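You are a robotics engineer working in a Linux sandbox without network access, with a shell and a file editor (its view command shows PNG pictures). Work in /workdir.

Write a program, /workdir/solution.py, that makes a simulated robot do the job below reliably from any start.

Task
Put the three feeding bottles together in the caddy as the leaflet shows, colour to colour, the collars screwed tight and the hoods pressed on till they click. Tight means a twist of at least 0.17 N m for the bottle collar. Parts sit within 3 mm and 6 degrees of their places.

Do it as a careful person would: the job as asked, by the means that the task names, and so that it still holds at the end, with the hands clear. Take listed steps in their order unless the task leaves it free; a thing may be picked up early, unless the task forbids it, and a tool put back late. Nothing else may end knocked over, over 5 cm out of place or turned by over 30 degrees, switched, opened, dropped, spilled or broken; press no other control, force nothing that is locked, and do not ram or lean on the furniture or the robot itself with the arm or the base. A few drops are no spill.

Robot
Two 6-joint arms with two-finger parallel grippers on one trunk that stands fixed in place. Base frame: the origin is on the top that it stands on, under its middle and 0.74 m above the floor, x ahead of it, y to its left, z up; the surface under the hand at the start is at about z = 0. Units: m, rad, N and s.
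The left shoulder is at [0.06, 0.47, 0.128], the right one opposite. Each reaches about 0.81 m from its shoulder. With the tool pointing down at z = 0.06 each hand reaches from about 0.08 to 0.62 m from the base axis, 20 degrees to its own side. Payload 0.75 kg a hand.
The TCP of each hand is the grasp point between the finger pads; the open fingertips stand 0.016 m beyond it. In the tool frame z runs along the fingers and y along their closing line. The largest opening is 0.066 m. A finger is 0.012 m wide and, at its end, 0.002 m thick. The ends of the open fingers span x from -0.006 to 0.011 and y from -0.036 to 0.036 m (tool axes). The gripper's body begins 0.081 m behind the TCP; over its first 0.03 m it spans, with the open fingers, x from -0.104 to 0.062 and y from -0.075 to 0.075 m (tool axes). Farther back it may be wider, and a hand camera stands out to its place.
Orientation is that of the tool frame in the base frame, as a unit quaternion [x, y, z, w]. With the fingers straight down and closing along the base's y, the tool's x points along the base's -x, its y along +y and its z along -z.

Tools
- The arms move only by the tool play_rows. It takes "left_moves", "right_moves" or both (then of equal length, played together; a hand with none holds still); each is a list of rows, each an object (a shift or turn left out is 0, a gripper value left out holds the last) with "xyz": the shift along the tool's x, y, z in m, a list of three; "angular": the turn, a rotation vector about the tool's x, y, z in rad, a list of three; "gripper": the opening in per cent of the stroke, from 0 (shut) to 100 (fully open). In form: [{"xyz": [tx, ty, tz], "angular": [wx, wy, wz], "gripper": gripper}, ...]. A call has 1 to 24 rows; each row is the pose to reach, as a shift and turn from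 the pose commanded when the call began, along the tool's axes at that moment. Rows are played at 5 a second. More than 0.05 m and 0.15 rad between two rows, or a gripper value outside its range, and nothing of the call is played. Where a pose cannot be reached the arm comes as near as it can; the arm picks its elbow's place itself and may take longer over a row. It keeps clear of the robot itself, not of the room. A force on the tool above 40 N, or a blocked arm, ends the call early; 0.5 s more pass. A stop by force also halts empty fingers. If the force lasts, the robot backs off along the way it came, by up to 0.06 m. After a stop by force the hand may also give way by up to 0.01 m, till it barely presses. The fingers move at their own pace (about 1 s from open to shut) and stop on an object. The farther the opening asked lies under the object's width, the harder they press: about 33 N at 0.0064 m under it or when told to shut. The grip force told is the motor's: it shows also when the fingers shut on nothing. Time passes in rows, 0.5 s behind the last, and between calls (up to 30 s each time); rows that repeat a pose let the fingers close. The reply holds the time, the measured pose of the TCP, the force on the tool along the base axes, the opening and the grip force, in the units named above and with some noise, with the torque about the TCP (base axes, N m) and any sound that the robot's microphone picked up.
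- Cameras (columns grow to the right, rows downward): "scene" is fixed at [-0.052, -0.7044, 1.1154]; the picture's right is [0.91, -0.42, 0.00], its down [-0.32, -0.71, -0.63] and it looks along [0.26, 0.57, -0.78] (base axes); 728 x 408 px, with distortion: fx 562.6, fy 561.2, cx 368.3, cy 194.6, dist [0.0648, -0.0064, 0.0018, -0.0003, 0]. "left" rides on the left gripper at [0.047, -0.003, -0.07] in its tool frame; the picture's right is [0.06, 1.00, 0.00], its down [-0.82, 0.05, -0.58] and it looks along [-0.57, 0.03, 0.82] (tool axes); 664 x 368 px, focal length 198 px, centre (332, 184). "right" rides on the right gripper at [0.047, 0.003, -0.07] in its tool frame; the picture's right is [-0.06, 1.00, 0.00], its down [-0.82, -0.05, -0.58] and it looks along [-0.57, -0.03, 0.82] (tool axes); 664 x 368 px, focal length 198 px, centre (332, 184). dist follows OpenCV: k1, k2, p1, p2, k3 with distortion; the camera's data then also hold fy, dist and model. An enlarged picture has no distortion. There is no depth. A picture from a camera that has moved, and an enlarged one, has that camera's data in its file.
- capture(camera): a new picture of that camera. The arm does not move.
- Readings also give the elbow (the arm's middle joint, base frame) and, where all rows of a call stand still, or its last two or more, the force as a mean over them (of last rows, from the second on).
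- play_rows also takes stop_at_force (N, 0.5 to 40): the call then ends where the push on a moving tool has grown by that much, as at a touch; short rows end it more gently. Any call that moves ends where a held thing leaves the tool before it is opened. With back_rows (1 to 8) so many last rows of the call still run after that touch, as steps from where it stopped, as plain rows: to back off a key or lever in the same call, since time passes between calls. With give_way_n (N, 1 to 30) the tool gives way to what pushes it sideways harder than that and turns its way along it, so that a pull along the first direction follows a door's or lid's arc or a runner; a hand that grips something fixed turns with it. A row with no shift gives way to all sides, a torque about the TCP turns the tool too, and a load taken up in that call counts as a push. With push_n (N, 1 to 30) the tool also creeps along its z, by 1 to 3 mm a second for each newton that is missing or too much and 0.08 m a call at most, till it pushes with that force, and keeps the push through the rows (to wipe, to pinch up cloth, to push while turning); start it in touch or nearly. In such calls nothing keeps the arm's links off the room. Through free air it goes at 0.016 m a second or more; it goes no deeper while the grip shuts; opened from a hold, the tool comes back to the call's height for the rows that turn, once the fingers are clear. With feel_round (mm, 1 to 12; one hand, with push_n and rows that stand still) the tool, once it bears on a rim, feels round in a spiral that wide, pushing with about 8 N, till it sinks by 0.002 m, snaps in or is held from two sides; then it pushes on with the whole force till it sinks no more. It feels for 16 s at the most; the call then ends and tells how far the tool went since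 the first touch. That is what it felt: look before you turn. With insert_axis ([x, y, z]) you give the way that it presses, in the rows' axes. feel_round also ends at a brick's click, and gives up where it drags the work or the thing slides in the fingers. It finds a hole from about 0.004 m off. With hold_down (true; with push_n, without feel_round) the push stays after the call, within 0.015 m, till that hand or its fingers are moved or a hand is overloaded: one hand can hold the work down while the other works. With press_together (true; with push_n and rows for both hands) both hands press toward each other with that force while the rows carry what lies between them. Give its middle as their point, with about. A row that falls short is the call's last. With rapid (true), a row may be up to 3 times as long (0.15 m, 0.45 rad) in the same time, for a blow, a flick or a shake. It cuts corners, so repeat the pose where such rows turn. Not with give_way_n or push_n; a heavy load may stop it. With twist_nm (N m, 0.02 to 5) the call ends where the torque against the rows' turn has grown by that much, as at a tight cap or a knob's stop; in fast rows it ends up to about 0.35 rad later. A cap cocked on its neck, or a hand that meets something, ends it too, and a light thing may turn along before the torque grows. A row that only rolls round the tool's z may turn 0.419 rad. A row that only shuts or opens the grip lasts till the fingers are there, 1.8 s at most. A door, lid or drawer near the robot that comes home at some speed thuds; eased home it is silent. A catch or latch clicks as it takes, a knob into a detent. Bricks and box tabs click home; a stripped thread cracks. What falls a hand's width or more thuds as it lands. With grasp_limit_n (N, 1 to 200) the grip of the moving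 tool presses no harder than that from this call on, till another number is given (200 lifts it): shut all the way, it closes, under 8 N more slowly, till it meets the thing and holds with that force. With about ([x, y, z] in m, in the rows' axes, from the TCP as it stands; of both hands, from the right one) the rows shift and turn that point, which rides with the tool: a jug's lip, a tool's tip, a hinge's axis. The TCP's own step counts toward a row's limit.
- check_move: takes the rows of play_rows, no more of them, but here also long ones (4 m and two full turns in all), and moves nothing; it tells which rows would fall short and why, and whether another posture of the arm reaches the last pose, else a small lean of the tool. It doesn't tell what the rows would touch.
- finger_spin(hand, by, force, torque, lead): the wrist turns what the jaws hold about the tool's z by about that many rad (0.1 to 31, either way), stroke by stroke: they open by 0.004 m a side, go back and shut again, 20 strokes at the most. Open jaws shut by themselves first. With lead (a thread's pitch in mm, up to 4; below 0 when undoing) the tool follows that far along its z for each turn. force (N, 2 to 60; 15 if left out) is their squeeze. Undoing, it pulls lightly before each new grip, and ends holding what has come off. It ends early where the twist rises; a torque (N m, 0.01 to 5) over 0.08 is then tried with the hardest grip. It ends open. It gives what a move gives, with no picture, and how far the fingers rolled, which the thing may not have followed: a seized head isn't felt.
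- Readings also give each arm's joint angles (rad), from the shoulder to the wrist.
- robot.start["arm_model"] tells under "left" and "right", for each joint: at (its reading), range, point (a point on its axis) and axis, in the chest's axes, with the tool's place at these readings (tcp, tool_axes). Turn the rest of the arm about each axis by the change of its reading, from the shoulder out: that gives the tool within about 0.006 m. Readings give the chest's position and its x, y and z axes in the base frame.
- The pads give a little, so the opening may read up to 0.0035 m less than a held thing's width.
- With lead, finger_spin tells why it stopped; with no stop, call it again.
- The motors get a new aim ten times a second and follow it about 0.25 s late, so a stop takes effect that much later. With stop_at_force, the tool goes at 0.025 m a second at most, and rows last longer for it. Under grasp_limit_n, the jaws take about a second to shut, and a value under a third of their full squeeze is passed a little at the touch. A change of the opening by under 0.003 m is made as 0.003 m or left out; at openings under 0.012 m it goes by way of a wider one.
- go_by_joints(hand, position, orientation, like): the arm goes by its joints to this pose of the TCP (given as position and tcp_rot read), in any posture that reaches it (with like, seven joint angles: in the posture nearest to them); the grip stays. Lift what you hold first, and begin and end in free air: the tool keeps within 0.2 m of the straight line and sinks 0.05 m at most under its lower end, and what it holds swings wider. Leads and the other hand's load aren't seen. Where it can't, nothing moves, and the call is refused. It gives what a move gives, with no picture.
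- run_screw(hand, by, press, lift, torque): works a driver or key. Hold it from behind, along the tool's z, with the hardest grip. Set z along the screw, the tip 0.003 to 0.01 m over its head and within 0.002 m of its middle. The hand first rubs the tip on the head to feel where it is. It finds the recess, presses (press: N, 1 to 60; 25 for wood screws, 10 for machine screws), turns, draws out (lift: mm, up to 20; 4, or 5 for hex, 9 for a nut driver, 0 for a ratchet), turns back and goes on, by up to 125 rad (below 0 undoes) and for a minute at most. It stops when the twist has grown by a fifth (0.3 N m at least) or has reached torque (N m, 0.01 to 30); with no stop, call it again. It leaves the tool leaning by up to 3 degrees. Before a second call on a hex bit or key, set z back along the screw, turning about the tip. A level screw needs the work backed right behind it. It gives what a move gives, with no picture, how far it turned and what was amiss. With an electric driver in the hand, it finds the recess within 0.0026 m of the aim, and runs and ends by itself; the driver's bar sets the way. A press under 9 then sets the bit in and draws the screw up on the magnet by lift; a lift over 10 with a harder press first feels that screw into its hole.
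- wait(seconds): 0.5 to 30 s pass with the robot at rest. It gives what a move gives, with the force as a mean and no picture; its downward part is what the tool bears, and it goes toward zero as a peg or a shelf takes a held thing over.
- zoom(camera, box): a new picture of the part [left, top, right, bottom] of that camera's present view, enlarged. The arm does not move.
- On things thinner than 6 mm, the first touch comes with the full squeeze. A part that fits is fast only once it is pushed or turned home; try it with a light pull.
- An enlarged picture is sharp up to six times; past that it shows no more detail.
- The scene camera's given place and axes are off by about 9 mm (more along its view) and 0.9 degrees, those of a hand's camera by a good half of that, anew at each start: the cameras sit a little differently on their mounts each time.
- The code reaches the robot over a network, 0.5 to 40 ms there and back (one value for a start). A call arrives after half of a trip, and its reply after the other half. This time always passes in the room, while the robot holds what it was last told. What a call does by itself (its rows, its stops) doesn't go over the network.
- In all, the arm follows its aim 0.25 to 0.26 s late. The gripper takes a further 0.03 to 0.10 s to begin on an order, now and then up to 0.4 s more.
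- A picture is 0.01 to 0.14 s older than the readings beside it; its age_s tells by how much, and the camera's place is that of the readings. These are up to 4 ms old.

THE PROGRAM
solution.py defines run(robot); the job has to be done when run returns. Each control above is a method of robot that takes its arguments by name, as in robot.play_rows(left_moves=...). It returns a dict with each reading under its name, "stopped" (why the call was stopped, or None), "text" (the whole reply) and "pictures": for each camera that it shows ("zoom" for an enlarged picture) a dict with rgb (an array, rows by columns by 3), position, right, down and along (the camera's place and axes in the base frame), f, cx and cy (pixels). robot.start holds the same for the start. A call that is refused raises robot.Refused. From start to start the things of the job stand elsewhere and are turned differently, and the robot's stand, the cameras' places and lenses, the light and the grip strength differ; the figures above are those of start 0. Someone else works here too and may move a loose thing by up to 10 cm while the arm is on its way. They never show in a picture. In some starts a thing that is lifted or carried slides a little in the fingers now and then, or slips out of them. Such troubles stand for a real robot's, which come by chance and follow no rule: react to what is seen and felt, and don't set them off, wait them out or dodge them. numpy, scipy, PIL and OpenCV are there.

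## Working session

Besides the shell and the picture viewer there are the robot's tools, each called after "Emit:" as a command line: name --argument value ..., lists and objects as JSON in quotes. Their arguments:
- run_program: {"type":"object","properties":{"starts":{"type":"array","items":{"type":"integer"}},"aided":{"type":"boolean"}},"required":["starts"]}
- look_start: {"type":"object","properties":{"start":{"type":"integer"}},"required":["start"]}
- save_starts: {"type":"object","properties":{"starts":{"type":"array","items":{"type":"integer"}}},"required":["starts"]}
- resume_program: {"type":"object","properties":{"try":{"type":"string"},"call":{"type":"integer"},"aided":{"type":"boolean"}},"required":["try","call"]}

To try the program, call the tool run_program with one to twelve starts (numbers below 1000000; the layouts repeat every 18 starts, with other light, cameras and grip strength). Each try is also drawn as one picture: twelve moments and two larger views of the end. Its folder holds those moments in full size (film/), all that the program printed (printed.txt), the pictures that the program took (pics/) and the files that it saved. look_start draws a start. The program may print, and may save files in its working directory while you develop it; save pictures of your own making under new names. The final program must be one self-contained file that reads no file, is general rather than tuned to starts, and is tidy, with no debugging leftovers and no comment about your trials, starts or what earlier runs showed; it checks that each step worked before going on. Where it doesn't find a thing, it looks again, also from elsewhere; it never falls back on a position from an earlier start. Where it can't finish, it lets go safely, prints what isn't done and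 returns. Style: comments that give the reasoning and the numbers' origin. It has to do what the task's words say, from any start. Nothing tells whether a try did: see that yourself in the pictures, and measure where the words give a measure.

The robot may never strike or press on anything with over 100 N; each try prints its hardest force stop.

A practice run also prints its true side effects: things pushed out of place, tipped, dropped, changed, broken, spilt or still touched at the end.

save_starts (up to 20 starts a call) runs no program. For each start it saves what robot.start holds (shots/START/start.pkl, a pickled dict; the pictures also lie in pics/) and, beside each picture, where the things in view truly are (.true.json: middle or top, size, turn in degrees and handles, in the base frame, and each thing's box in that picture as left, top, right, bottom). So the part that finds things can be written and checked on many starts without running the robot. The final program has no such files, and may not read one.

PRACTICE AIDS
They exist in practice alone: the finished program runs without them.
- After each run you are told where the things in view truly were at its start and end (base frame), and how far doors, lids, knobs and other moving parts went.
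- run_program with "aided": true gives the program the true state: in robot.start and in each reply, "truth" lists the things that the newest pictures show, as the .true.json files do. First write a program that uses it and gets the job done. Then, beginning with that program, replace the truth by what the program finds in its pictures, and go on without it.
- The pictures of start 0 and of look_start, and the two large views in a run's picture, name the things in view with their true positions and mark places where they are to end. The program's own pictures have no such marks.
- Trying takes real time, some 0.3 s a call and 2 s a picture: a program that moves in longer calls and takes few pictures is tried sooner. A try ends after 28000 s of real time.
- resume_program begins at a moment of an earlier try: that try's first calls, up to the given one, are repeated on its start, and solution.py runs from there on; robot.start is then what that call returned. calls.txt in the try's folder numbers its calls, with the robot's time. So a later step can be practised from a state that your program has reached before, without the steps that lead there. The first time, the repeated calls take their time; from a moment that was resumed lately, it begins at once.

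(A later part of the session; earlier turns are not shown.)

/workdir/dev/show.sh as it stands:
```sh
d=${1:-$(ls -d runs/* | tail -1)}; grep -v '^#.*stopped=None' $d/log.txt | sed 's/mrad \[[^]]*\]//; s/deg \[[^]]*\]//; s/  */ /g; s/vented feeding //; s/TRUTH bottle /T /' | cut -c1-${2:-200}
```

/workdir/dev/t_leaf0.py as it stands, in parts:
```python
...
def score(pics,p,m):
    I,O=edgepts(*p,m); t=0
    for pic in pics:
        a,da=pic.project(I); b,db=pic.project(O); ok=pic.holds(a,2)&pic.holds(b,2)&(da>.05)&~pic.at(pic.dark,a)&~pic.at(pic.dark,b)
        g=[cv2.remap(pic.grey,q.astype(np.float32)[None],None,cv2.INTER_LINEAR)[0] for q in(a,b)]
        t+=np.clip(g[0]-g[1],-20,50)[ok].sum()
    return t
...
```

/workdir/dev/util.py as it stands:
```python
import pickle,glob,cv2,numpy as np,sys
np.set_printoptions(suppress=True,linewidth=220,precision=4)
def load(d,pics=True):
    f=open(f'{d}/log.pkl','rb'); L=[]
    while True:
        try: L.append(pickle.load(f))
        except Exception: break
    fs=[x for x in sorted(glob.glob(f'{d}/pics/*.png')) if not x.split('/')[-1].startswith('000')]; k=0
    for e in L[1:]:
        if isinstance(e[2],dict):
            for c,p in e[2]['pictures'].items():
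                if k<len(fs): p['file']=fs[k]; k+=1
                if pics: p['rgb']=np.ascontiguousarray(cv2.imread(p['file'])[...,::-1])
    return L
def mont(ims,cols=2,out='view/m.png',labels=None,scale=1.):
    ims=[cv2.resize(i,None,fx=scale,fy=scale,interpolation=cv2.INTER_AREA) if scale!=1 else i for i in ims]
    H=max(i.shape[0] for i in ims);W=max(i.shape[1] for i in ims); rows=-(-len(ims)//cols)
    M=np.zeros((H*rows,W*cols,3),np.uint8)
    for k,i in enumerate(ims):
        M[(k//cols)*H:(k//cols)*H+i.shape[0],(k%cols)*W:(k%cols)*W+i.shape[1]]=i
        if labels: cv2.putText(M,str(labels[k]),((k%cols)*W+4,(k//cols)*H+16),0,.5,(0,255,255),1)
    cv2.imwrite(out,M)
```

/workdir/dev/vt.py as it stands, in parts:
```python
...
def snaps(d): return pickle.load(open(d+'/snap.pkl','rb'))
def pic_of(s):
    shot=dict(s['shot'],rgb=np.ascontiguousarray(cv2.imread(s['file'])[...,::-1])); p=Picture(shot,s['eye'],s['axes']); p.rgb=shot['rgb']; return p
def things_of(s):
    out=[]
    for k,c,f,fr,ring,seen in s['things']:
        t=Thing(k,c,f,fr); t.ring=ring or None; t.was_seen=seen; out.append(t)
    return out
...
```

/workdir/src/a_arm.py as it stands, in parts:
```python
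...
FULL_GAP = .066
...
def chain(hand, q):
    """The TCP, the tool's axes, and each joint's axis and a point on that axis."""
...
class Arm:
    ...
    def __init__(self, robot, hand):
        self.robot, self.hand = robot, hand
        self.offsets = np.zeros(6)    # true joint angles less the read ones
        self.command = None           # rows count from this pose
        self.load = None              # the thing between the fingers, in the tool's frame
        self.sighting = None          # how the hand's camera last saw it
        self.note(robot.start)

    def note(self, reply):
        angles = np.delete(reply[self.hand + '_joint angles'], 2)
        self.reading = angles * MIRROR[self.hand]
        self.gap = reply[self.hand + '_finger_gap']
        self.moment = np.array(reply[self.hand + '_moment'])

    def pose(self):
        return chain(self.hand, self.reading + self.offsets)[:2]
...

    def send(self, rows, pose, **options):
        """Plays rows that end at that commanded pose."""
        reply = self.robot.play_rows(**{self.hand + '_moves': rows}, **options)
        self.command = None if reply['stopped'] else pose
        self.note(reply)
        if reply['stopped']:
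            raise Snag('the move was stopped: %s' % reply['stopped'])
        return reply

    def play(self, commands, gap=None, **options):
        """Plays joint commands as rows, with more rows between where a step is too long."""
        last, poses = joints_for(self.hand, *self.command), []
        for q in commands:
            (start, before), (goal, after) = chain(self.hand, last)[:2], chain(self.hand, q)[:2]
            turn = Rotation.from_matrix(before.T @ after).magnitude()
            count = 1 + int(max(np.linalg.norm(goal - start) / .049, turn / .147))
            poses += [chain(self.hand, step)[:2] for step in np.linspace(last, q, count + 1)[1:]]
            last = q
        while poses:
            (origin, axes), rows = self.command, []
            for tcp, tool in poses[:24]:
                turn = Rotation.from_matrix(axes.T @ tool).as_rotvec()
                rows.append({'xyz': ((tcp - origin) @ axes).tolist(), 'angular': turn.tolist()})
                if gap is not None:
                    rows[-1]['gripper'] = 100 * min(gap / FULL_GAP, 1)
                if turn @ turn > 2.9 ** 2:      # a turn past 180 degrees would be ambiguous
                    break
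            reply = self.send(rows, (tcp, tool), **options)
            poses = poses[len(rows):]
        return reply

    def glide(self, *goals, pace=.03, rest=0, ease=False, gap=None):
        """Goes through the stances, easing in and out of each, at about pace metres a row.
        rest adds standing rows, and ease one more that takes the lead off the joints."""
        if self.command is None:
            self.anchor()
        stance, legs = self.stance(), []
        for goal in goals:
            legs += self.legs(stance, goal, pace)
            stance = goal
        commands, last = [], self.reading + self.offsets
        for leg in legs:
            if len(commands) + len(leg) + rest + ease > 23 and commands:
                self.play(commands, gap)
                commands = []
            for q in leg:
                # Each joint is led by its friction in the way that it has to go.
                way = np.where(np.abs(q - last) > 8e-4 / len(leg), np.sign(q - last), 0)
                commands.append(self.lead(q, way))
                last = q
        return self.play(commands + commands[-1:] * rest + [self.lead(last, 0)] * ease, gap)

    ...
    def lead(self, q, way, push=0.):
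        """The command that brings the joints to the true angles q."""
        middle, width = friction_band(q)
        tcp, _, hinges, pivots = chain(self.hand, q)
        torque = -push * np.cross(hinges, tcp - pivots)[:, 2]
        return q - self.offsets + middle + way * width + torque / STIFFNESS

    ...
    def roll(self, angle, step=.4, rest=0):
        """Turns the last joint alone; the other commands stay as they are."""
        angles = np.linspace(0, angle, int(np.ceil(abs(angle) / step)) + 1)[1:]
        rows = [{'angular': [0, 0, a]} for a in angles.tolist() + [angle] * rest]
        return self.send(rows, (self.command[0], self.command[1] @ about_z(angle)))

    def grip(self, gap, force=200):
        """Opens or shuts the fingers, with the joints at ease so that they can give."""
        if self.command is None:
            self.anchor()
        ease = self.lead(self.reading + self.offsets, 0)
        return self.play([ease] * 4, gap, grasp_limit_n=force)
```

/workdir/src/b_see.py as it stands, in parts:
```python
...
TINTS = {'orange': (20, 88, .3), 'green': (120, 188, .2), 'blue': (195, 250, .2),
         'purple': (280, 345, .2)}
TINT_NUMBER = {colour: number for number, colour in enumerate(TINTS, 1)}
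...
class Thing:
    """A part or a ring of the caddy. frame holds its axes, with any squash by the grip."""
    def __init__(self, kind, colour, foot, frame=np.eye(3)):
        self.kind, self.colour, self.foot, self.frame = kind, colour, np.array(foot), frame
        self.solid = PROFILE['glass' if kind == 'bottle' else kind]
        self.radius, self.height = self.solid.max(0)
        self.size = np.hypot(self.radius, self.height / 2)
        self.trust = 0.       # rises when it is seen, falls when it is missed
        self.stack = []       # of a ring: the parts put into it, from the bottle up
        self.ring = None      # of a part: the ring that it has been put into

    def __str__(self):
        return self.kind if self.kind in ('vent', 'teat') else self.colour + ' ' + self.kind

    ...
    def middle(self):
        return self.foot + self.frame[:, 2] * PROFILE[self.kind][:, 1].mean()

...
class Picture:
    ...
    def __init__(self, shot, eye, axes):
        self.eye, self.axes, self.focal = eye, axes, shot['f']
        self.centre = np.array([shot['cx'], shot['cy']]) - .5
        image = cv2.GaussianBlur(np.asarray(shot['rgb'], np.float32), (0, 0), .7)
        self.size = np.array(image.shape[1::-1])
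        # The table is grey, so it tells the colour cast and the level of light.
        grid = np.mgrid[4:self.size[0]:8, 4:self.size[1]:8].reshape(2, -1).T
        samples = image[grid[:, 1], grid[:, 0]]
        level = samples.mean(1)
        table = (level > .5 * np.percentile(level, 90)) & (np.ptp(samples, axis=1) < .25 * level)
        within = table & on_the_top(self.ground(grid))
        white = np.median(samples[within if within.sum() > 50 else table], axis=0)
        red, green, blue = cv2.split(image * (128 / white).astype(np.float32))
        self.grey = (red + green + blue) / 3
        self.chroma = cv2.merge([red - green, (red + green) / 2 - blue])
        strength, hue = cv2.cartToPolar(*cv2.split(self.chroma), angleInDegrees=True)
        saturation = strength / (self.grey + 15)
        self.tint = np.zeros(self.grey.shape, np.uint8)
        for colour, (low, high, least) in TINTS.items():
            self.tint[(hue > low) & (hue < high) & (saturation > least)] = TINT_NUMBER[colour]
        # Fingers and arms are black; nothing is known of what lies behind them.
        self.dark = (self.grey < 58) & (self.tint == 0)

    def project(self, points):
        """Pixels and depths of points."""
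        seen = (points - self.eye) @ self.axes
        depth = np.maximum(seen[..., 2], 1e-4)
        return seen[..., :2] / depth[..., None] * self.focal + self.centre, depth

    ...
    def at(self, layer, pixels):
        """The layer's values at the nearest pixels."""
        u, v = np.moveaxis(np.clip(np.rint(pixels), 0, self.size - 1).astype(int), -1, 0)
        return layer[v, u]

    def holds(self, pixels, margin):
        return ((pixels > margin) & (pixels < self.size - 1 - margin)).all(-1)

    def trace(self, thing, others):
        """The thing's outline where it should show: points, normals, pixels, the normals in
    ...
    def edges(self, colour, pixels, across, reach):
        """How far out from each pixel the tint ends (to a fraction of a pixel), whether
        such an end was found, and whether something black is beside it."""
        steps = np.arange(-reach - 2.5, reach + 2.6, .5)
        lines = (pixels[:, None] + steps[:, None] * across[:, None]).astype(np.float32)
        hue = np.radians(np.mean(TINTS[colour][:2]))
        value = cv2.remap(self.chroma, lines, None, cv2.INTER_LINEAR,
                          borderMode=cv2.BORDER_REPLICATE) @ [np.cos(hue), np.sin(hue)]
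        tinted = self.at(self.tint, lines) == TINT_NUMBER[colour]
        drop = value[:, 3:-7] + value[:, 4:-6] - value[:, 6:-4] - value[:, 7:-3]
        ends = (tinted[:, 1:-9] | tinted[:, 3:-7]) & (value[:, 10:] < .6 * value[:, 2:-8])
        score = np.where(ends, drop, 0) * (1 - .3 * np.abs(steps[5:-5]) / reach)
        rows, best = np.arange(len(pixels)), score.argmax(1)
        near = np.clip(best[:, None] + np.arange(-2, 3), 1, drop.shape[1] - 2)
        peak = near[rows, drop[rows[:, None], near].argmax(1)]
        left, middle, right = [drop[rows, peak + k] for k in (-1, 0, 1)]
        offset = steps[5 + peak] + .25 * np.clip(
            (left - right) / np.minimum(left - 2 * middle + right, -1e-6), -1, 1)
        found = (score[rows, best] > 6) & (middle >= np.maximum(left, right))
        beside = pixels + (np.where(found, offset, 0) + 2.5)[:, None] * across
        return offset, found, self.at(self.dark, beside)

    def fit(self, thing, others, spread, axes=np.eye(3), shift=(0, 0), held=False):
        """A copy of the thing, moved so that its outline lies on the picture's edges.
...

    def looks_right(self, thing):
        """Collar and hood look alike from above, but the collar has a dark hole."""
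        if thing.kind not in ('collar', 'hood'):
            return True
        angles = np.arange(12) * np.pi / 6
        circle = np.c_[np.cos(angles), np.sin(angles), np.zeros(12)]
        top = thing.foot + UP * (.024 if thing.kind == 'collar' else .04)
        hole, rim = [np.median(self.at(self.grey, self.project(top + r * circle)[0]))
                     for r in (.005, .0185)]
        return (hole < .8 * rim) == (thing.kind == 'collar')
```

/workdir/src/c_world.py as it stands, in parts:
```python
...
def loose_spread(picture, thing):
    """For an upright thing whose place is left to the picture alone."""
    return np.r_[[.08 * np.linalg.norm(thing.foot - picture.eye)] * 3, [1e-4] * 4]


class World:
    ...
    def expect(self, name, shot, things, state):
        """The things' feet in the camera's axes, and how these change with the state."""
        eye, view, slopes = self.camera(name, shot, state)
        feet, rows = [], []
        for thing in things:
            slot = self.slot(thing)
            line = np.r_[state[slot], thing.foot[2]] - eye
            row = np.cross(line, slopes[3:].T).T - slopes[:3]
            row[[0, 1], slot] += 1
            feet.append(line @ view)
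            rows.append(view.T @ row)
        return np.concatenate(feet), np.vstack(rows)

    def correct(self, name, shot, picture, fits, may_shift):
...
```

```bash
cd /workdir && sed -n '/TAKE.*hood/,$p' runs/018_start16/log.txt | head -60 | cut -c1-190; grep -l "hood" dev/e*.py
```

```text
#266 t=422.8 TAKE right green hood[0.223 -0.252 0.000] [0.27 0.93 0.02 0.00 0.25]
  #270 look z=0.225 seen 11/18 | hood T[228 -251 0] y-153 t0 e[-5 -1 0]
  #272 look z=0.094 seen 13/19 | hood T[228 -251 0] y-153 t0 e[-5 -1 0]
  #274 grip 10 p [222.5 -252.1 23.1] gap 0.0504 F [0.0, -0.4, 0.0] M [0.26, -0.13, -0.06]
  #275 MEASURE moved [0.2 -1.1 0.7] n=98 scale [1.   1.   0.98]
  #275 look z=0.023 seen 6/17 gap 0.0504 load [7.0 0.3 21.7] tilt [-0.0 -0.0] z=0.7 TRUE z=0 tilt 0 err [-5 -1 1]
#275 t=439.8 PUT right green ring[0.314 0.036 -0.000]
  #278 look z=0.225 seen 13/17 gap 0.0493 load [7.0 0.2 21.6] tilt [0.4 -0.2] z=202.2 off [-1.0 0.5] collar seen TRUE off [-1 1] TRUE z=201 tilt 0 err [-5 -1 1]
#280 SNAG in measure_load: the green hood does not show in the fingers
#280 t=449.4 RECOVER
#281 t=451.4 SET_DOWN right [0.34 -0.35 0.00]
  #283 MEASURE moved [0.2 0.0 0.0] n=95 scale [1. 1. 1.]
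  #283 look z=0.226 seen 4/17 gap 0.0514 load [6.9 0.2 21.5] tilt [-0.9 -0.5] z=204.1 TRUE z=203 tilt 0 err [-7 -0 1]
  #285 look z=0.051 seen 4/17 gap 0.0514 load [6.9 0.2 21.6] tilt [-0.1 -0.5] z=29.8 TRUE z=28 tilt 1 err [-6 -0 2]
  #286 release at [335.4 -349.3 0.0]
  #287 grip 0.066 p [336.5 -349.0 22.1] gap 0.0659 F [-3.5, -1.1, -2.8] M [0.11, -0.25, 0.0]
#288 t=463.9 TAKE right green hood[0.335 -0.349 0.000] [0.30 0.41 0.02 0.00 0.25]
  #290 look z=0.226 seen 6/18 | hood T[343 -349 0] y178 t0 e[-5 -0 0]
  #292 look z=0.093 seen 4/18 | hood T[343 -349 0] y178 t0 e[-5 -0 0]
  #294 grip 10 p [338.1 -348.8 23.6] gap 0.0514 F [-0.6, -0.4, 0.4] M [0.11, -0.28, 0.04]
  #295 MEASURE moved [-0.5 -0.6 0.8] n=99 scale [1.   1.   0.99]
  #295 look z=0.024 seen 4/17 gap 0.0514 load [7.5 0.1 21.7] tilt [-0.0 -0.0] z=0.8 TRUE z=0 tilt 0 err [-6 -0 1]
#295 t=471.7 PUT right green ring[0.314 0.036 -0.000]
  #298 MEASURE moved [0.1 0.3 -0.3] n=90 scale [1.   1.   0.97]
  #298 look z=0.226 seen 13/17 gap 0.0491 load [7.4 0.1 22.0] tilt [0.5 0.4] z=201.9 off [-0.4 0.1] collar seen TRUE off [-1 1] TRUE z=201 tilt 0 err [-4 -1 1]
#300 SNAG in measure_load: the green hood does not show in the fingers
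#300 t=482.4 RECOVER
#301 t=484.3 SET_DOWN right [0.34 -0.35 0.00]
  #303 MEASURE moved [-0.1 -0.1 0.3] n=90 scale [1.   1.   0.99]
  #303 look z=0.225 seen 4/17 gap 0.0514 load [7.4 0.0 21.7] tilt [-1.4 -0.6] z=202.6 TRUE z=202 tilt 0 err [-6 0 1]
  #305 look z=0.053 seen 4/17 gap 0.0514 load [7.4 0.0 21.7] tilt [0.1 0.1] z=30.4 TRUE z=29 tilt 1 err [-7 -0 1]
  #306 release at [335.7 -351.1 -0.1]
  #307 grip 0.066 p [337.2 -349.9 21.8] gap 0.0659 F [-0.4, -0.7, -3.0] M [0.11, -0.23, 0.02]
#308 t=496.8 TAKE right green hood[0.336 -0.351 0.000] [0.30 0.41 0.02 0.00 0.25]
  #310 look z=0.226 seen 5/18 | hood T[343 -351 0] y178 t0 e[-5 0 0]
  #312 look z=0.093 seen 4/18 | hood T[343 -351 0] y178 t0 e[-5 0 0]
  #314 grip 10 p [337.3 -350.0 23.2] gap 0.0499 F [-3.2, -1.4, 1.0] M [0.02, -0.02, 0.01]
  #315 MEASURE moved [-0.9 -0.7 0.8] n=90 scale [1.   1.   0.96]
  #315 look z=0.023 seen 4/17 gap 0.0499 load [7.8 -0.0 22.0] tilt [-0.0 -0.0] z=0.8 TRUE z=0 tilt 0 err [-6 -0 1]
#315 t=505.2 PUT right green ring[0.314 0.036 -0.000]
  #318 look z=0.224 seen 12/17 gap 0.0493 load [7.8 -0.0 22.0] tilt [-0.1 0.2] z=201.6 off [-0.8 0.3] collar seen TRUE off [-1 1] TRUE z=200 tilt 0 err [-5 -1 2]
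#320 SNAG in measure_load: the green hood does not show in the fingers
#320 t=515.7 RECOVER
#321 t=517.7 SET_DOWN right [0.34 -0.35 0.00]
  #323 MEASURE moved [0.2 0.1 0.1] n=89 scale [1.   1.   0.99]
  #323 look z=0.225 seen 4/17 gap 0.0514 load [7.6 -0.0 21.9] tilt [-1.5 -0.5] z=203.1 TRUE z=202 tilt 0 err [-6 -0 1]
  #325 look z=0.053 seen 4/17 gap 0.0514 load [7.6 -0.1 21.9] tilt [-0.0 0.2] z=31.1 TRUE z=29 tilt 2 err [-7 -1 2]
  #326 release at [335.4 -349.4 -0.1]
  #327 grip 0.066 p [337.9 -348.1 22.3] gap 0.0659 F [0.1, -1.9, -4.3] M [0.12, -0.15, -0.02]
#328 t=530.1 TAKE right green hood[0.335 -0.349 0.000] [0.30 0.41 0.02 0.00 0.25]
  #330 look z=0.226 seen 6/18 | hood T[343 -349 0] y178 t0 e[-5 -0 0]
  #332 look z=0.093 seen 4/18 | hood T[343 -349 0] y178 t0 e[-5 -0 0]
  #334 grip 10 p [337.4 -348.7 23.6] gap 0.0506 F [-0.3, -1.1, -0.6] M [0.07, -0.27, -0.04]
  #335 MEASURE moved [-0.5 -0.5 0.9] n=95 scale [1.   1.   0.97]
  #335 look z=0.024 seen 4/17 gap 0.0506 load [7.2 0.0 22.2] tilt [-0.0 -0.0] z=0.9 TRUE z=0 tilt 0 err [-6 -0 1]
#335 t=537.9 PUT right green ring[0.314 0.036 -0.000]
  #338 look z=0.225 seen 12/17 gap 0.0490 load [7.3 -0.0 22.2] tilt [-0.2 0.1] z=201.2 off [-0.7 0.7] collar seen TRUE off [-1 2] TRUE z=200 tilt 1 err [-5 -2 1]
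#340 SNAG in measure_load: the green hood does not show in the fingers
#340 t=548.4 RECOVER
#341 t=550.3 SET_DOWN right [0.34 -0.35 0.00]
dev/e3.py
dev/e7.py
```

```bash
cd /workdir && cat > /tmp/t1.py <<'EOF'
exec(open('dev/vt.py').read())
S={s['n']:s for s in snaps('runs/018_start1')}
ims=[]
(k,c,f,fr),edge,ac=S[369]['sighting']
for n in (366,369,373,377):
    s=S[n]; p=pic_of(s); sc=2
    im=cv2.resize(np.clip(p.rgb[...,::-1]*1.25,0,255).astype(np.uint8),None,fx=sc,fy=sc,interpolation=cv2.INTER_CUBIC)
    for a in edge: cv2.circle(im,tuple(np.rint((a+.5)*sc-.5).astype(int).tolist()),1,(255,255,255),-1)
    ims.append(im[0:640,360:1000])
mont(ims,2,labels=[366,369,373,377])
EOF
python /tmp/t1.py
```

```text
(no output)
```

View /workdir/view/m.png

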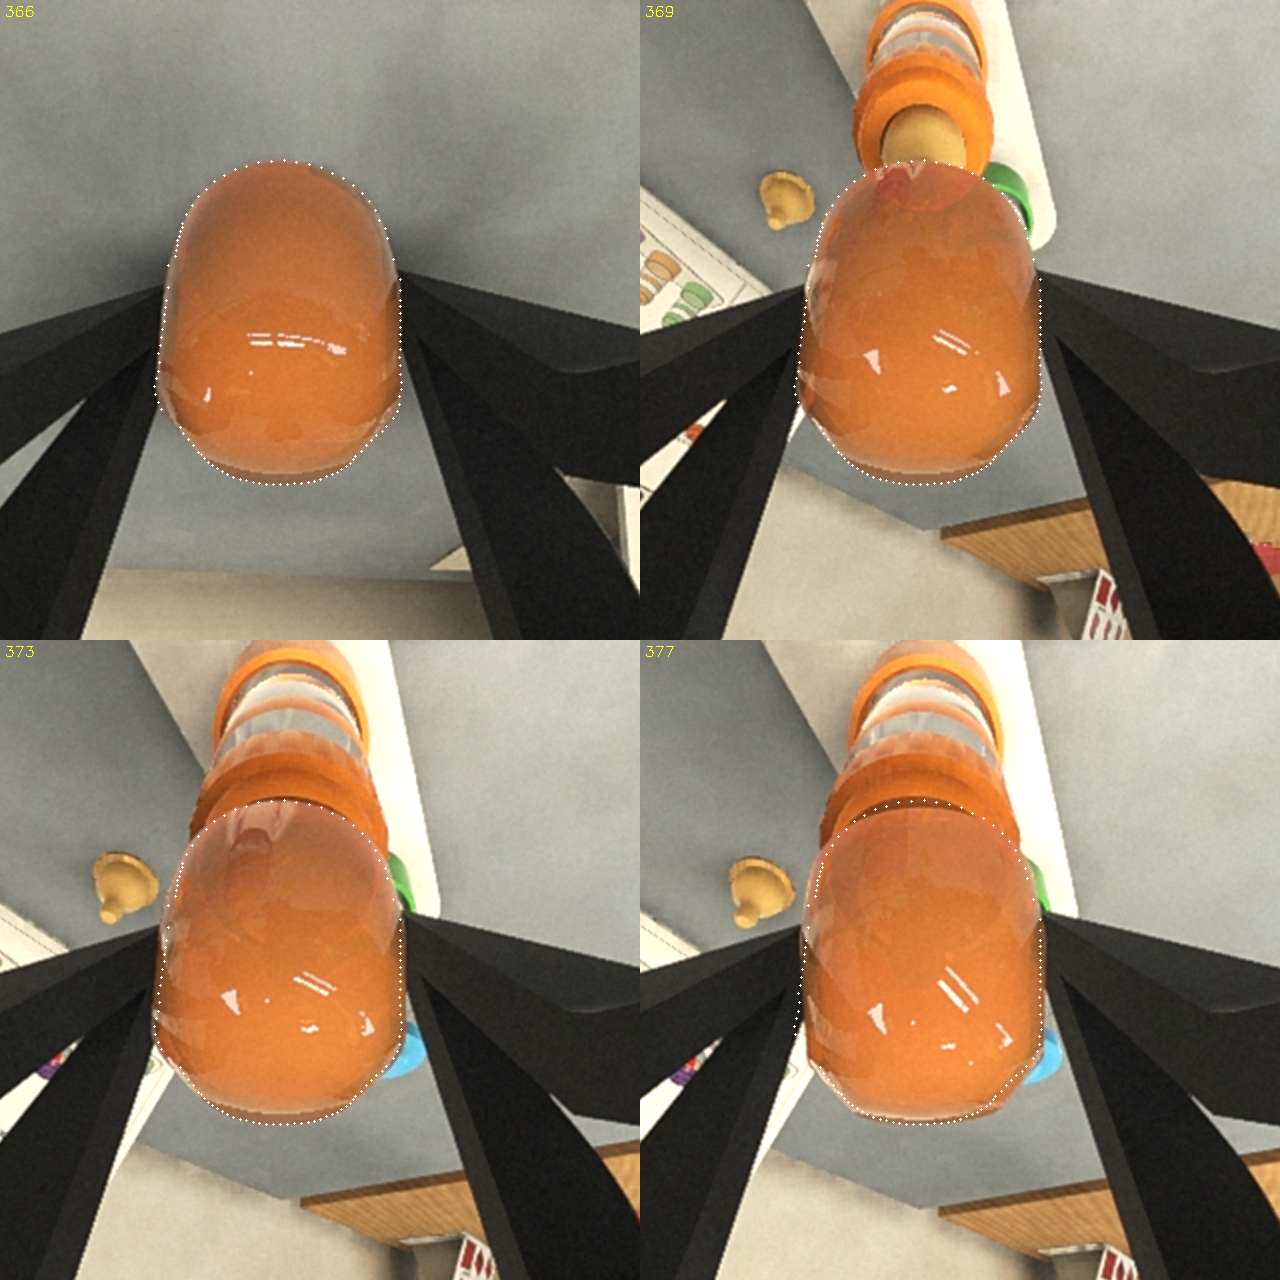

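```bash
cd /workdir && cat > /tmp/t2.py <<'EOF'
exec(open('dev/util.py').read())
for d,a,b in (('runs/018_start1',364,378),('runs/018_start16',273,301)):
    L=load(d,False)
    for i in range(a,b):
        n,k,r=L[i]
        if 'right_finger_gap' in r: print(i,n,r['clock'],r['right_position'],r['right_finger_gap'],r['right_grasp_force'],k.get('grasp_limit_n'),(k.get('right_moves') or [{}])[-1].get('gripper'))
EOF
python /tmp/t2.py; cat dev/e7.py | head -30
```

```text
364 play_rows 577.2 [0.481, -0.373, 0.0213] 0.066 0.0 None None
365 play_rows 579.1 [0.4818, -0.3733, 0.0214] 0.0491 8.1 10 0.0
367 play_rows 581.4 [0.4826, -0.3765, 0.221] 0.0488 8.4 None None
368 play_rows 586.2 [0.3258, 0.0281, 0.2231] 0.0486 8.3 None None
370 play_rows 589.8 [0.3266, 0.0286, 0.1574] 0.0508 10.7 None None
372 play_rows 591.5 [0.3293, 0.0282, 0.1597] 0.0508 10.8 None None
374 play_rows 593.5 [0.3298, 0.0293, 0.1472] 0.0508 11.2 None None
375 play_rows 594.7 [0.3299, 0.0302, 0.1469] 0.0508 10.9 None None
376 play_rows 596.0 [0.328, 0.0301, 0.1584] 0.0508 10.5 None None
273 play_rows 438.5 [0.2271, -0.2461, 0.0255] 0.0658 0.1 None None
274 play_rows 439.8 [0.2264, -0.2463, 0.0251] 0.0504 5.8 10 0.0
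276 play_rows 442.4 [0.2267, -0.248, 0.2272] 0.0493 8.0 None None
277 play_rows 445.9 [0.3156, 0.0422, 0.2261] 0.0493 8.2 None None
279 play_rows 449.4 [0.3171, 0.0425, 0.1632] 0.0514 11.7 None None
281 play_rows 451.4 [0.3168, 0.0415, 0.2262] 0.0514 11.9 None None
282 play_rows 455.9 [0.3422, -0.3483, 0.2281] 0.0514 12.1 None None
284 play_rows 458.8 [0.3416, -0.3462, 0.0531] 0.0514 11.9 None None
286 play_rows 460.5 [0.343, -0.3459, 0.0243] 0.0514 12.2 None None
287 play_rows 461.8 [0.3421, -0.3465, 0.0232] 0.0659 0.1 200 100.0
288 play_rows 463.9 [0.3416, -0.3489, 0.2274] 0.0659 0.0 None None
289 play_rows 465.5 [0.3409, -0.3487, 0.2276] 0.0659 0.0 None 100.0
291 play_rows 468.3 [0.3434, -0.3478, 0.0948] 0.0659 0.1 None 100.0
293 play_rows 470.4 [0.3429, -0.3459, 0.0249] 0.0659 0.0 None None
294 play_rows 471.7 [0.3429, -0.3459, 0.0246] 0.0514 8.7 10 0.0
296 play_rows 474.1 [0.3437, -0.3484, 0.2266] 0.0491 8.7 None None
297 play_rows 478.6 [0.3163, 0.042, 0.2262] 0.0491 8.3 None None
299 play_rows 482.4 [0.3164, 0.0432, 0.1621] 0.0514 10.2 None None
QC=np.array([-0.70136, 0.1209, 1.70797, 0.00987, 1.28185, 1.91673])
def pushq(h,q,F):
    t=q; d=np.array([np.cos(t[0]),np.sin(t[0]),0]); r=(fk(h,t)[0]-SH[h])@d; re=L1*np.sin(t[1]+A0); rw=re+L2*np.sin(t[1]+t[2])
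    return np.array([0,r/350,(r-re)/350,0,(r-rw)/100,0])*F
def exp(x,robot):
    h='left'; G=np.array([.356,.2185,0]); x.cmd[h]=fk(h,QC)
    tmv(x,h,G+UP*.21,x.pose(h)[1]); tmv(x,h,G+UP*.21,ori(azof(h,G),.3)); x.call('capture',camera=h,tag='collar done')
    S=np.array([.529,.072,0]); Rs=ori(azof(h,S),.3); Rd=ori(azof(h,G),.3)
    tmv(x,h,S+UP*.12,Rs,grip=100); x.call('capture',camera=h,tag='hood above');tmv(x,h,S+UP*.07,Rs); x.call('capture',camera=h,tag='hood above'); tmv(x,h,S+UP*.023,Rs,fine=1); x.call('capture',camera=h,tag='hood pre')
    x.grip(h,0); x.call('capture',camera=h,tag='hood held'); zg=tpose(x,h)[0][2]; o=Rs.T@(S+UP*zg-tpose(x,h)[0]); o[1]=0
    tmv(x,h,S+UP*.12,Rs); tmv(x,h,(S+G)/2+UP*.2,Rs); tmv(x,h,G+UP*.2,Rd); r=x.call('capture',camera=h,tag='hood over'); tr(x,r,G); D=G-Rd@o
    for z in(.15,.135,.128): 
        x.say('  foot to',z); tmv(x,h,D+UP*(z+zg),Rd,v=.015,fine=1); r=x.call('capture',camera=h,tag='hood near'); tr(x,r,G)
    q0=ik(h,*fk(h,ik(h,D+UP*(.1205+zg),Rd)-OFF[h])); c,b=band(h,q0)
    for F in(0,5,10,15,20,25,30):
        x.say(' push',F); q=q0+c+b*[0,1,1,0,0,0]+pushq(h,q0,F); x.play(h,[q]*3); x.rep(h); r=x.call('zoom',camera=h,box=[200,60,464,206],tag='press'); tr(x,r,G)
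    x.play(h,[q0+c]*3); x.grip(h,100); tmv(x,h,G+UP*.22,Rd); r=x.call('capture',camera=h,tag='hood done'); tr(x,r,G); szoom(x,G+UP*.1)
```

```bash
cd /workdir && grep -h "heard=" runs/01[678]*/log.txt | sed 's/.*stopped/stopped/' | sort | uniq -c; python - <<'EOF'
import pickle
exec(open('dev/util.py').read())
L=load('runs/018_start1',False)
print(L[406][2]['text'][:900]); print(L[406][2]['truth'][:2]); print(len(L[406][2]['truth']), L[406][2].keys())
EOF
grep -h -A1 "grip 0.0[45]\|grip 0.066" runs/017_start0/log.txt | grep "look z=0.22" | cut -c1-330 | head -12; sed -n '/TIGHTEN/,/TAKE/p' runs/018_start1/log.txt | cut -c1-130 | head -32
```

```text
      1 stopped=None heard=snap
clock: 627.0
left_position: [0.3481, 0.555, 0.2704]
left_tcp_rot: [-0.169, 0.985, -0.01, 0.011]
left_wrist_force: [1.0, 1.0, 0.9]
left_moment: [0.01, -0.05, 0.0]
left_finger_gap: 0.066
left_grasp_force: 0.1
left_joint angles: [-0.302, -0.199, 0.0, 1.649, 0.023, 1.674, 0.04]
left_elbow: [0.0588, 0.47, 0.434]
right_position: [0.3268, 0.0263, 0.1405]
right_tcp_rot: [-0.51, 0.844, 0.067, 0.153]
right_wrist_force: [4.2, 9.8, 21.5]
right_moment: [0.06, 0.2, -0.01]
right_finger_gap: 0.0504
right_grasp_force: 28.6
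right_joint angles: [1.094, 0.517, 0.0, 1.155, -0.049, 1.14, 0.019]
right_elbow: [0.1519, -0.2921, 0.359]
right joints allow a turn about the tool's z of: [2.967, -2.967]
chest position: [-0.0002, 0.0001, 0.1279]
chest axes: [[1.0, 0.0, 0.0002], [0.0, 1.0, 0.0], [-0.0002, 0.0, 1.0]]
heard: snap
[{'name': 'bottle caddy', 'centre': [0.321, 0.029, 0.017], 'size': [0.29, 0.094, 0.034], 'yaw': -98.0, 'tilt': 0, 'foot_top_z': [0.0, 0.034]}, {'name': 'vented feeding bottle', 'centre': [0.334, 0.124, 0.061], 'size': [0.052, 0.052, 0.112], 'yaw': 148.0, 'tilt': 0, 'foot_top_z': [0.005, 0.117]}]
16 dict_keys(['stopped', 'text', 'clock', 'left_position', 'left_tcp_rot', 'left_wrist_force', 'left_moment', 'left_finger_gap', 'left_grasp_force', 'left_joint angles', 'left_elbow', 'right_position', 'right_tcp_rot', 'right_wrist_force', 'right_moment', 'right_finger_gap', 'right_grasp_force', 'right_joint angles', 'right_elbow', "right joints allow a turn about the tool's z of", 'chest position', 'chest axes', 'heard', 'truth', 'pictures'])
  #123 look z=0.224 seen 7/18 | ring T[352 31 0] y-91 t0 e[3 -2 0] | bottle UNSEEN T[353 31 5] y46 t0 e[1 -3 0]
  #145 look z=0.225 seen 10/18 | ring UNSEEN T[356 221 0] y-91 t0 e[2 -2 0] | bottle T[354 221 5] y10 t0 e[3 -2 0]
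  #169 look z=0.221 seen 12/18 | ring UNSEEN T[354 126 0] y-91 t0 e[2 -2 0] | bottle T[353 126 5] y-107 t0 e[3 -2 0]
  #188 look z=0.222 seen 7/18 | ring T[352 31 0] y-91 t0 e[3 -2 0] | bottle UNSEEN T[353 31 5] y46 t0 e[3 -3 0] | vent T[352 30 97] y-9 t0 e[3 -2 0]
  #214 look z=0.226 seen 11/18 | ring T[354 126 0] y-91 t0 e[2 -2 0] | bottle T[353 126 5] y-107 t0 e[3 -2 0] | vent T[353 126 97] y3 t0 e[3 -3 0]
  #239 look z=0.225 seen 11/18 | ring UNSEEN T[356 221 0] y-91 t0 e[2 -2 0] | bottle T[354 221 5] y10 t0 e[3 -2 0] | vent T[354 221 97] y153 t0 e[4 -2 0]
  #263 look z=0.223 seen 12/18 | ring T[356 221 0] y-91 t0 e[2 -2 0] | bottle T[354 221 5] y10 t0 e[3 -2 0] | vent UNSEEN T[354 221 97] y153 t0 e[3 -2 0] | teat T[354 221 124] y62 t0 e[3 -3 0]
  #284 look z=0.226 seen 6/18 | ring UNSEEN T[352 31 0] y-91 t0 e[3 -2 0] | bottle UNSEEN T[353 31 5] y46 t0 e[3 -2 0] | vent UNSEEN T[352 30 97] y-9 t0 e[4 -2 0] | teat T[352 30 124] y-142 t0 e[4 -2 0]
#257 t=408.2 TIGHTEN purple ring[0.312 -0.062 0.000]
  #260 look z=0.225 seen 8/18 | ring T[308 -65 0] y-98 t0 e[4 3 0] | bottle UNSEEN T[309 -66 5] y146 t0 e[3 4 0] | vent UNSEEN T[3
  #263 grip 0 p [312.8 -60.7 130.9] gap 0.0502 F [-5.3, -7.1, -0.3] M [0.28, -0.02, -0.03]
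  #264 lean_on 23 p [312.7 -61.6 130.3] gap 0.0502 F [2.8, 3.4, 21.9] M [-0.08, 0.14, -0.03]
  #265 roll 0.3 p [312.7 -61.6 129.8] gap 0.0502 F [2.4, 3.4, 21.1] M [0.22, -0.12, 0.07]
  #266 roll 0.3 p [312.1 -61.8 129.2] gap 0.0502 F [3.0, 5.1, 22.1] M [-0.11, 0.17, 0.03]
  #267 roll 0.3 p [312.1 -61.8 129.2] gap 0.0502 F [-0.2, -0.9, 18.1] M [0.21, -0.04, 0.06]
  #268 lean_on 0 p [312.3 -61.6 128.9] gap 0.0502 F [-3.8, -5.0, 0.3] M [0.2, 0.0, -0.05]
  #269 grip 0.066 p [313.5 -62.1 128.9] gap 0.066 F [-4.2, -7.0, -4.3] M [0.31, -0.12, 0.01]
  #270 roll -3.6 p [312.7 -61.6 129.8] gap 0.066 F [2.3, 3.2, 0.3] M [0.0, 0.06, 0.0]
  #272 grip 0 p [312.9 -60.5 128.9] gap 0.0508 F [-3.5, -6.4, 0.7] M [0.33, -0.05, 0.05]
  #273 lean_on 23 p [312.5 -61.9 128.2] gap 0.0508 F [6.2, 10.5, 24.7] M [0.07, 0.11, -0.03]
  #274 roll 0.3 p [312.1 -61.7 127.2] gap 0.0508 F [5.4, 7.6, 24.3] M [0.07, 0.1, 0.04]
  #275 roll 0.3 p [312.1 -61.9 126.8] gap 0.0508 F [-2.0, -2.7, 17.9] M [0.11, 0.12, 0.05]
  #276 roll 0.3 p [312.1 -61.6 126.8] gap 0.0508 F [-3.1, -5.8, 16.4] M [0.39, -0.16, 0.05]
  #277 lean_on 0 p [312.3 -61.3 126.8] gap 0.0508 F [-0.4, 0.1, 1.0] M [0.19, 0.07, -0.02]
  #278 grip 0.066 p [312.1 -61.6 126.8] gap 0.0658 F [-0.3, -1.4, -2.7] M [0.16, 0.02, 0.01]
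  #279 roll -3.6 p [313.3 -60.9 126.8] gap 0.0658 F [4.3, 6.9, 0.9] M [0.03, 0.07, -0.02]
  #281 grip 0 p [313.7 -61.1 127.4] gap 0.0508 F [-2.3, -2.8, 0.4] M [0.05, 0.1, 0.02]
  #282 lean_on 23 p [313.3 -61.8 125.7] gap 0.0508 F [8.1, 14.2, 25.3] M [-0.12, 0.28, -0.05]
  #283 roll 0.3 p [312.0 -62.0 124.7] gap 0.0508 F [0.2, 2.1, 19.4] M [0.26, -0.01, 0.08]
  #284 roll 0.3 p [311.5 -61.9 124.7] gap 0.0508 F [-3.3, -6.2, 15.3] M [0.27, 0.02, 0.34]
  #285 roll 0.3 p [311.4 -61.3 124.4] gap 0.0508 F [-0.2, -2.2, 16.0] M [-0.06, 0.21, 0.3]
  #286 lean_on 0 p [311.5 -61.1 123.4] gap 0.0508 F [2.7, 6.4, 2.4] M [-0.52, 0.21, -0.01]
  #287 grip 0.066 p [311.9 -61.3 123.4] gap 0.0658 F [-1.8, -2.5, -2.1] M [0.02, 0.08, 0.0]
  #288 roll -3.6 p [312.1 -61.0 124.3] gap 0.0658 F [2.8, 4.7, 1.8] M [-0.3, 0.14, -0.02]
  #290 grip 0 p [313.5 -62.4 125.9] gap 0.0499 F [-5.8, -8.8, 0.9] M [0.19, 0.01, 0.03]
  #291 lean_on 23 p [313.7 -63.0 124.7] gap 0.0499 F [4.7, 9.3, 22.3] M [-0.13, 0.14, -0.02]
  #292 roll 0.3 p [312.4 -63.2 123.2] gap 0.0495 F [2.9, 4.4, 18.5] M [0.05, 0.1, 0.38]
  #293 lean_on 0 p [312.5 -62.2 123.8] gap 0.0495 F [-1.9, -2.3, -0.3] M [0.09, 0.11, -0.05]
  #294 grip 0.066 p [312.8 -62.6 124.1] gap 0.066 F [-5.8, -9.1, -6.6] M [0.36, -0.14, 0.06]
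  #296 look z=0.224 seen 8/18 | ring T[308 -65 0] y-98 t0 e[4 3 0] | bottle UNSEEN T[309 -66 5] y10 t0 e[3 5 0] | vent UNSEEN T[30
```

```bash
cd /workdir && cat > /tmp/t3.py <<'EOF'
exec(open('dev/vt.py').read())
import collections
C=collections.defaultdict(list)
for d in ('017_start0','018_start1','018_start4','018_start7','018_start16'):
    try: S=snaps('runs/'+d)
    except Exception as e: print(d,e); continue
    for s in S:
        if s['load'] is None: continue
        k,c,f,fr=s['load']; th=things_of(s)
        g=[t for t in th if (t.ring or t.kind=='ring') and np.linalg.norm((t.foot-f)[:2])<.025]
        if g: C[k,'cruise' if s['tool'][0][2]>.21 else 'hover'].append(''.join(t.kind[0] for t in g if t.was_seen) or '-')
for k in sorted(C): print(k,dict(collections.Counter(C[k])))
EOF
python /tmp/t3.py
```

```text
017_start0 [Errno 2] No such file or directory: 'runs/017_start0/snap.pkl'
('bottle', 'cruise') {'r': 11}
('bottle', 'hover') {'r': 22, '-': 3}
('collar', 'cruise') {'rt': 1, 'rbt': 2}
('collar', 'hover') {'rb': 3, 'b': 2}
('hood', 'cruise') {'rbc': 3, 'bc': 3}
('hood', 'hover') {'rbc': 11, 'bc': 6}
('teat', 'cruise') {'rv': 1, 'rbv': 2}
('teat', 'hover') {'bv': 4, 'rbv': 3, 'rb': 1}
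('vent', 'cruise') {'rb': 7, 'b': 1, 'r': 3, '-': 1}
('vent', 'hover') {'rb': 20, 'b': 1}
```

```bash
cd /workdir && cp -r src src_v1 && python - <<'EOF'
import re
def sub(f,a,b,n=1):
    s=open(f).read(); assert s.count(a)>=1,(f,a); open(f,'w').write(s.replace(a,b) if n==0 else s.replace(a,b,n))
A='src/a_arm.py'
sub(A,"""        self.sighting = None          # how the hand's camera last saw it
""","""        self.sighting = None          # how the hand's camera last saw it
        self.heard = ''               # the sounds since this was last cleared
""")
sub(A,"""        self.moment = np.array(reply[self.hand + '_moment'])
""","""        self.moment = np.array(reply[self.hand + '_moment'])
        self.heard += str(reply.get('heard') or '')
""")
sub(A,"""        ease = self.lead(self.reading + self.offsets, 0)
        return self.play([ease] * 4, gap, grasp_limit_n=force)""","""        tcp, tool = chain(self.hand, self.lead(self.reading + self.offsets, 0))[:2]
        row = self.row_to(tcp, tool)
        # Only a row that does nothing but grip lasts till the fingers are there.
        rows = [row] + [dict(row, gripper=100 * min(gap / FULL_GAP, 1))] * 3
        self.send(rows, (tcp, tool), grasp_limit_n=force)""")
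sub(A,"""            (origin, axes), rows = self.command, []
            for tcp, tool in poses[:24]:
                turn = Rotation.from_matrix(axes.T @ tool).as_rotvec()
                rows.append({'xyz': ((tcp - origin) @ axes).tolist(), 'angular': turn.tolist()})
                if gap is not None:
                    rows[-1]['gripper'] = 100 * min(gap / FULL_GAP, 1)
                if turn @ turn > 2.9 ** 2:      # a turn past 180 degrees would be ambiguous
                    break
            reply = self.send(rows, (tcp, tool), **options)
            poses = poses[len(rows):]
        return reply
""","""            rows = []
            for tcp, tool in poses[:24]:
                rows.append(self.row_to(tcp, tool))
                if gap is not None:
                    rows[-1]['gripper'] = 100 * min(gap / FULL_GAP, 1)
                if np.linalg.norm(rows[-1]['angular']) > 2.9:    # past pi it would be ambiguous
                    break
            self.send(rows, (tcp, tool))
            poses = poses[len(rows):]
""")
sub(A,"def play(self, commands, gap=None, **options):","def play(self, commands, gap=None):")
sub(A,"""    def send(self, rows, pose, **options):""","""    def row_to(self, tcp, tool):
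        origin, axes = self.command
        return {'xyz': ((tcp - origin) @ axes).tolist(),
                'angular': Rotation.from_matrix(axes.T @ tool).as_rotvec().tolist()}

    def send(self, rows, pose, **options):""")
sub(A,"""% reply['stopped'])
        return reply
""","""% reply['stopped'])
""")
sub(A,"        return self.play(","        self.play(",0)
sub(A,"        return self.send(","        self.send(",0)

B='src/b_see.py'
sub(B,"""        self.tint = np.zeros(self.grey.shape, np.uint8)
        for colour, (low, high, least) in TINTS.items():
            self.tint[(hue > low) & (hue < high) & (saturation > least)] = TINT_NUMBER[colour]
""","""        # Toward its outline a glossy part mirrors the table, and keeps only a faint tint.
        self.tint, self.faint = np.zeros((2, *self.grey.shape), np.uint8)
        for colour, (low, high, least) in TINTS.items():
            hued = (hue > low) & (hue < high)
            self.tint[hued & (saturation > least)] = TINT_NUMBER[colour]
            self.faint[hued & (saturation > .4 * least)] = TINT_NUMBER[colour]
""")
sub(B,"tinted = self.at(self.tint, lines) == TINT_NUMBER[colour]","tinted = self.at(self.faint, lines) == TINT_NUMBER[colour]")
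sub(B,"found = (score[rows, best] > 6)","found = (score[rows, best] > 5)")
sub(B,"""    def looks_right(self, thing):""","""    def covers(self, thing, others):
        \"\"\"Whether the thing's tint is there, 3 mm inside its outline: a test that holds
        where the edges are too faint to be fitted.\"\"\"
        points, normals = self.trace(thing, others)[:2]
        pixels = self.project(points - .003 * normals)[0]
        tints = self.at(self.faint, pixels)[~self.at(self.dark, pixels)]
        return (tints == TINT_NUMBER[thing.colour]).sum() > .8 * max(len(tints), 8)

    def looks_right(self, thing):""")
sub(B,"""        self.ring = None      # of a part: the ring that it has been put into
""","""        self.ring = None      # of a part: the ring that it has been put into
        self.fast = False     # of such a part: it is known to be seated, tight or clicked
        self.turn = 0.        # of a collar: how far it has been screwed on
""")
EOF
cat > /tmp/t1.py <<'EOF'
exec(open('dev/vt.py').read())
import collections
# how do known things fit, old vs new, and drift statistics of held loads
R=collections.defaultdict(list)
for d in ('018_start1','018_start16','018_start7'):
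    S=snaps('runs/'+d); first=None
    for s in S[:150]:
        if s['name']=='scene': continue
        p=pic_of(s); th=things_of(s)
        for t in th:
            px,dep=p.project(t.middle())
            if not p.holds(px,10) or dep<.03 or dep>.3: continue
            oth=[o for o in th if o is not t]+([Thing(*s['load'])] if s['load'] else [])
            f=p.fit(t,oth,loose_spread(p,t))
            if f.shown>.5: R[t.kind,t.colour,'in' if t.ring else 'loose'].append((f.support,t.was_seen,p.covers(t,oth),f.foot[2]-t.foot[2]))
        if s['load']:
            if s['tool'][0][2]<.1 and s['load'][2][2]<.005 and (first is None or first[0][0]!=s['load'][0] or s['n']-last>8 or 1) and s['sighting'] is None: first=None
for k in sorted(R):
    a=np.array(R[k],float); print(k,len(a),'support p5/p50 %.2f %.2f'%tuple(np.percentile(a[:,0],[5,50])),'sound %.2f was %.2f covers %.2f dz %.1f +- %.1f'%((a[:,0]>.65).mean(),a[:,1].mean(),a[:,2].mean(),1e3*np.median(a[:,3]),1e3*np.std(a[:,3])))
EOF
python /tmp/t1.py
```

```text
('bottle', 'green', 'in') 69 support p5/p50 0.63 0.93 sound 0.93 was 0.87 covers 0.51 dz 1.0 +- 8.5
('bottle', 'green', 'loose') 10 support p5/p50 0.95 1.00 sound 1.00 was 0.90 covers 0.50 dz 1.8 +- 3.0
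('bottle', 'orange', 'in') 92 support p5/p50 0.85 0.97 sound 0.99 was 0.97 covers 0.79 dz 2.9 +- 5.0
('bottle', 'orange', 'loose') 16 support p5/p50 0.91 0.99 sound 1.00 was 1.00 covers 0.62 dz 2.8 +- 3.1
('bottle', 'purple', 'in') 73 support p5/p50 0.78 0.95 sound 0.99 was 0.88 covers 0.60 dz 2.2 +- 6.7
('bottle', 'purple', 'loose') 19 support p5/p50 0.92 1.00 sound 1.00 was 0.89 covers 0.74 dz 1.8 +- 3.9
('collar', 'green', 'in') 4 support p5/p50 0.92 0.97 sound 1.00 was 1.00 covers 1.00 dz -0.6 +- 0.6
('collar', 'green', 'loose') 37 support p5/p50 0.91 0.97 sound 1.00 was 1.00 covers 1.00 dz -2.3 +- 1.8
('collar', 'orange', 'in') 3 support p5/p50 0.94 0.97 sound 1.00 was 1.00 covers 1.00 dz -1.4 +- 0.8
('collar', 'orange', 'loose') 72 support p5/p50 0.89 0.97 sound 1.00 was 0.99 covers 1.00 dz -0.2 +- 0.8
('collar', 'purple', 'in') 12 support p5/p50 0.73 0.92 sound 1.00 was 1.00 covers 1.00 dz -0.6 +- 1.4
('collar', 'purple', 'loose') 18 support p5/p50 0.95 0.98 sound 1.00 was 0.94 covers 1.00 dz -1.4 +- 1.4
('hood', 'green', 'loose') 59 support p5/p50 0.91 0.98 sound 1.00 was 1.00 covers 1.00 dz 0.8 +- 2.3
('hood', 'orange', 'in') 5 support p5/p50 0.86 0.94 sound 1.00 was 1.00 covers 1.00 dz 4.4 +- 1.2
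('hood', 'orange', 'loose') 32 support p5/p50 0.94 1.00 sound 1.00 was 1.00 covers 1.00 dz 0.6 +- 1.7
('hood', 'purple', 'loose') 18 support p5/p50 0.91 0.98 sound 1.00 was 0.89 covers 1.00 dz -0.2 +- 3.4
('ring', 'green', 'loose') 35 support p5/p50 0.90 0.99 sound 1.00 was 0.97 covers 1.00 dz -0.3 +- 1.0
('ring', 'orange', 'loose') 45 support p5/p50 0.92 0.99 sound 1.00 was 0.96 covers 1.00 dz -1.2 +- 1.5
('ring', 'purple', 'loose') 27 support p5/p50 0.91 0.98 sound 1.00 was 1.00 covers 1.00 dz 0.8 +- 1.4
('teat', 'orange', 'in') 25 support p5/p50 0.40 0.93 sound 0.76 was 0.88 covers 0.96 dz 0.0 +- 3.7
('teat', 'orange', 'loose') 192 support p5/p50 0.92 0.97 sound 1.00 was 1.00 covers 1.00 dz -0.8 +- 1.9
('vent', 'blue', 'in') 74 support p5/p50 0.00 1.00 sound 0.84 was 0.84 covers 0.84 dz 0.0 +- 4.5
('vent', 'blue', 'loose') 76 support p5/p50 0.87 0.96 sound 0.99 was 0.99 covers 0.99 dz -0.2 +- 1.9
```

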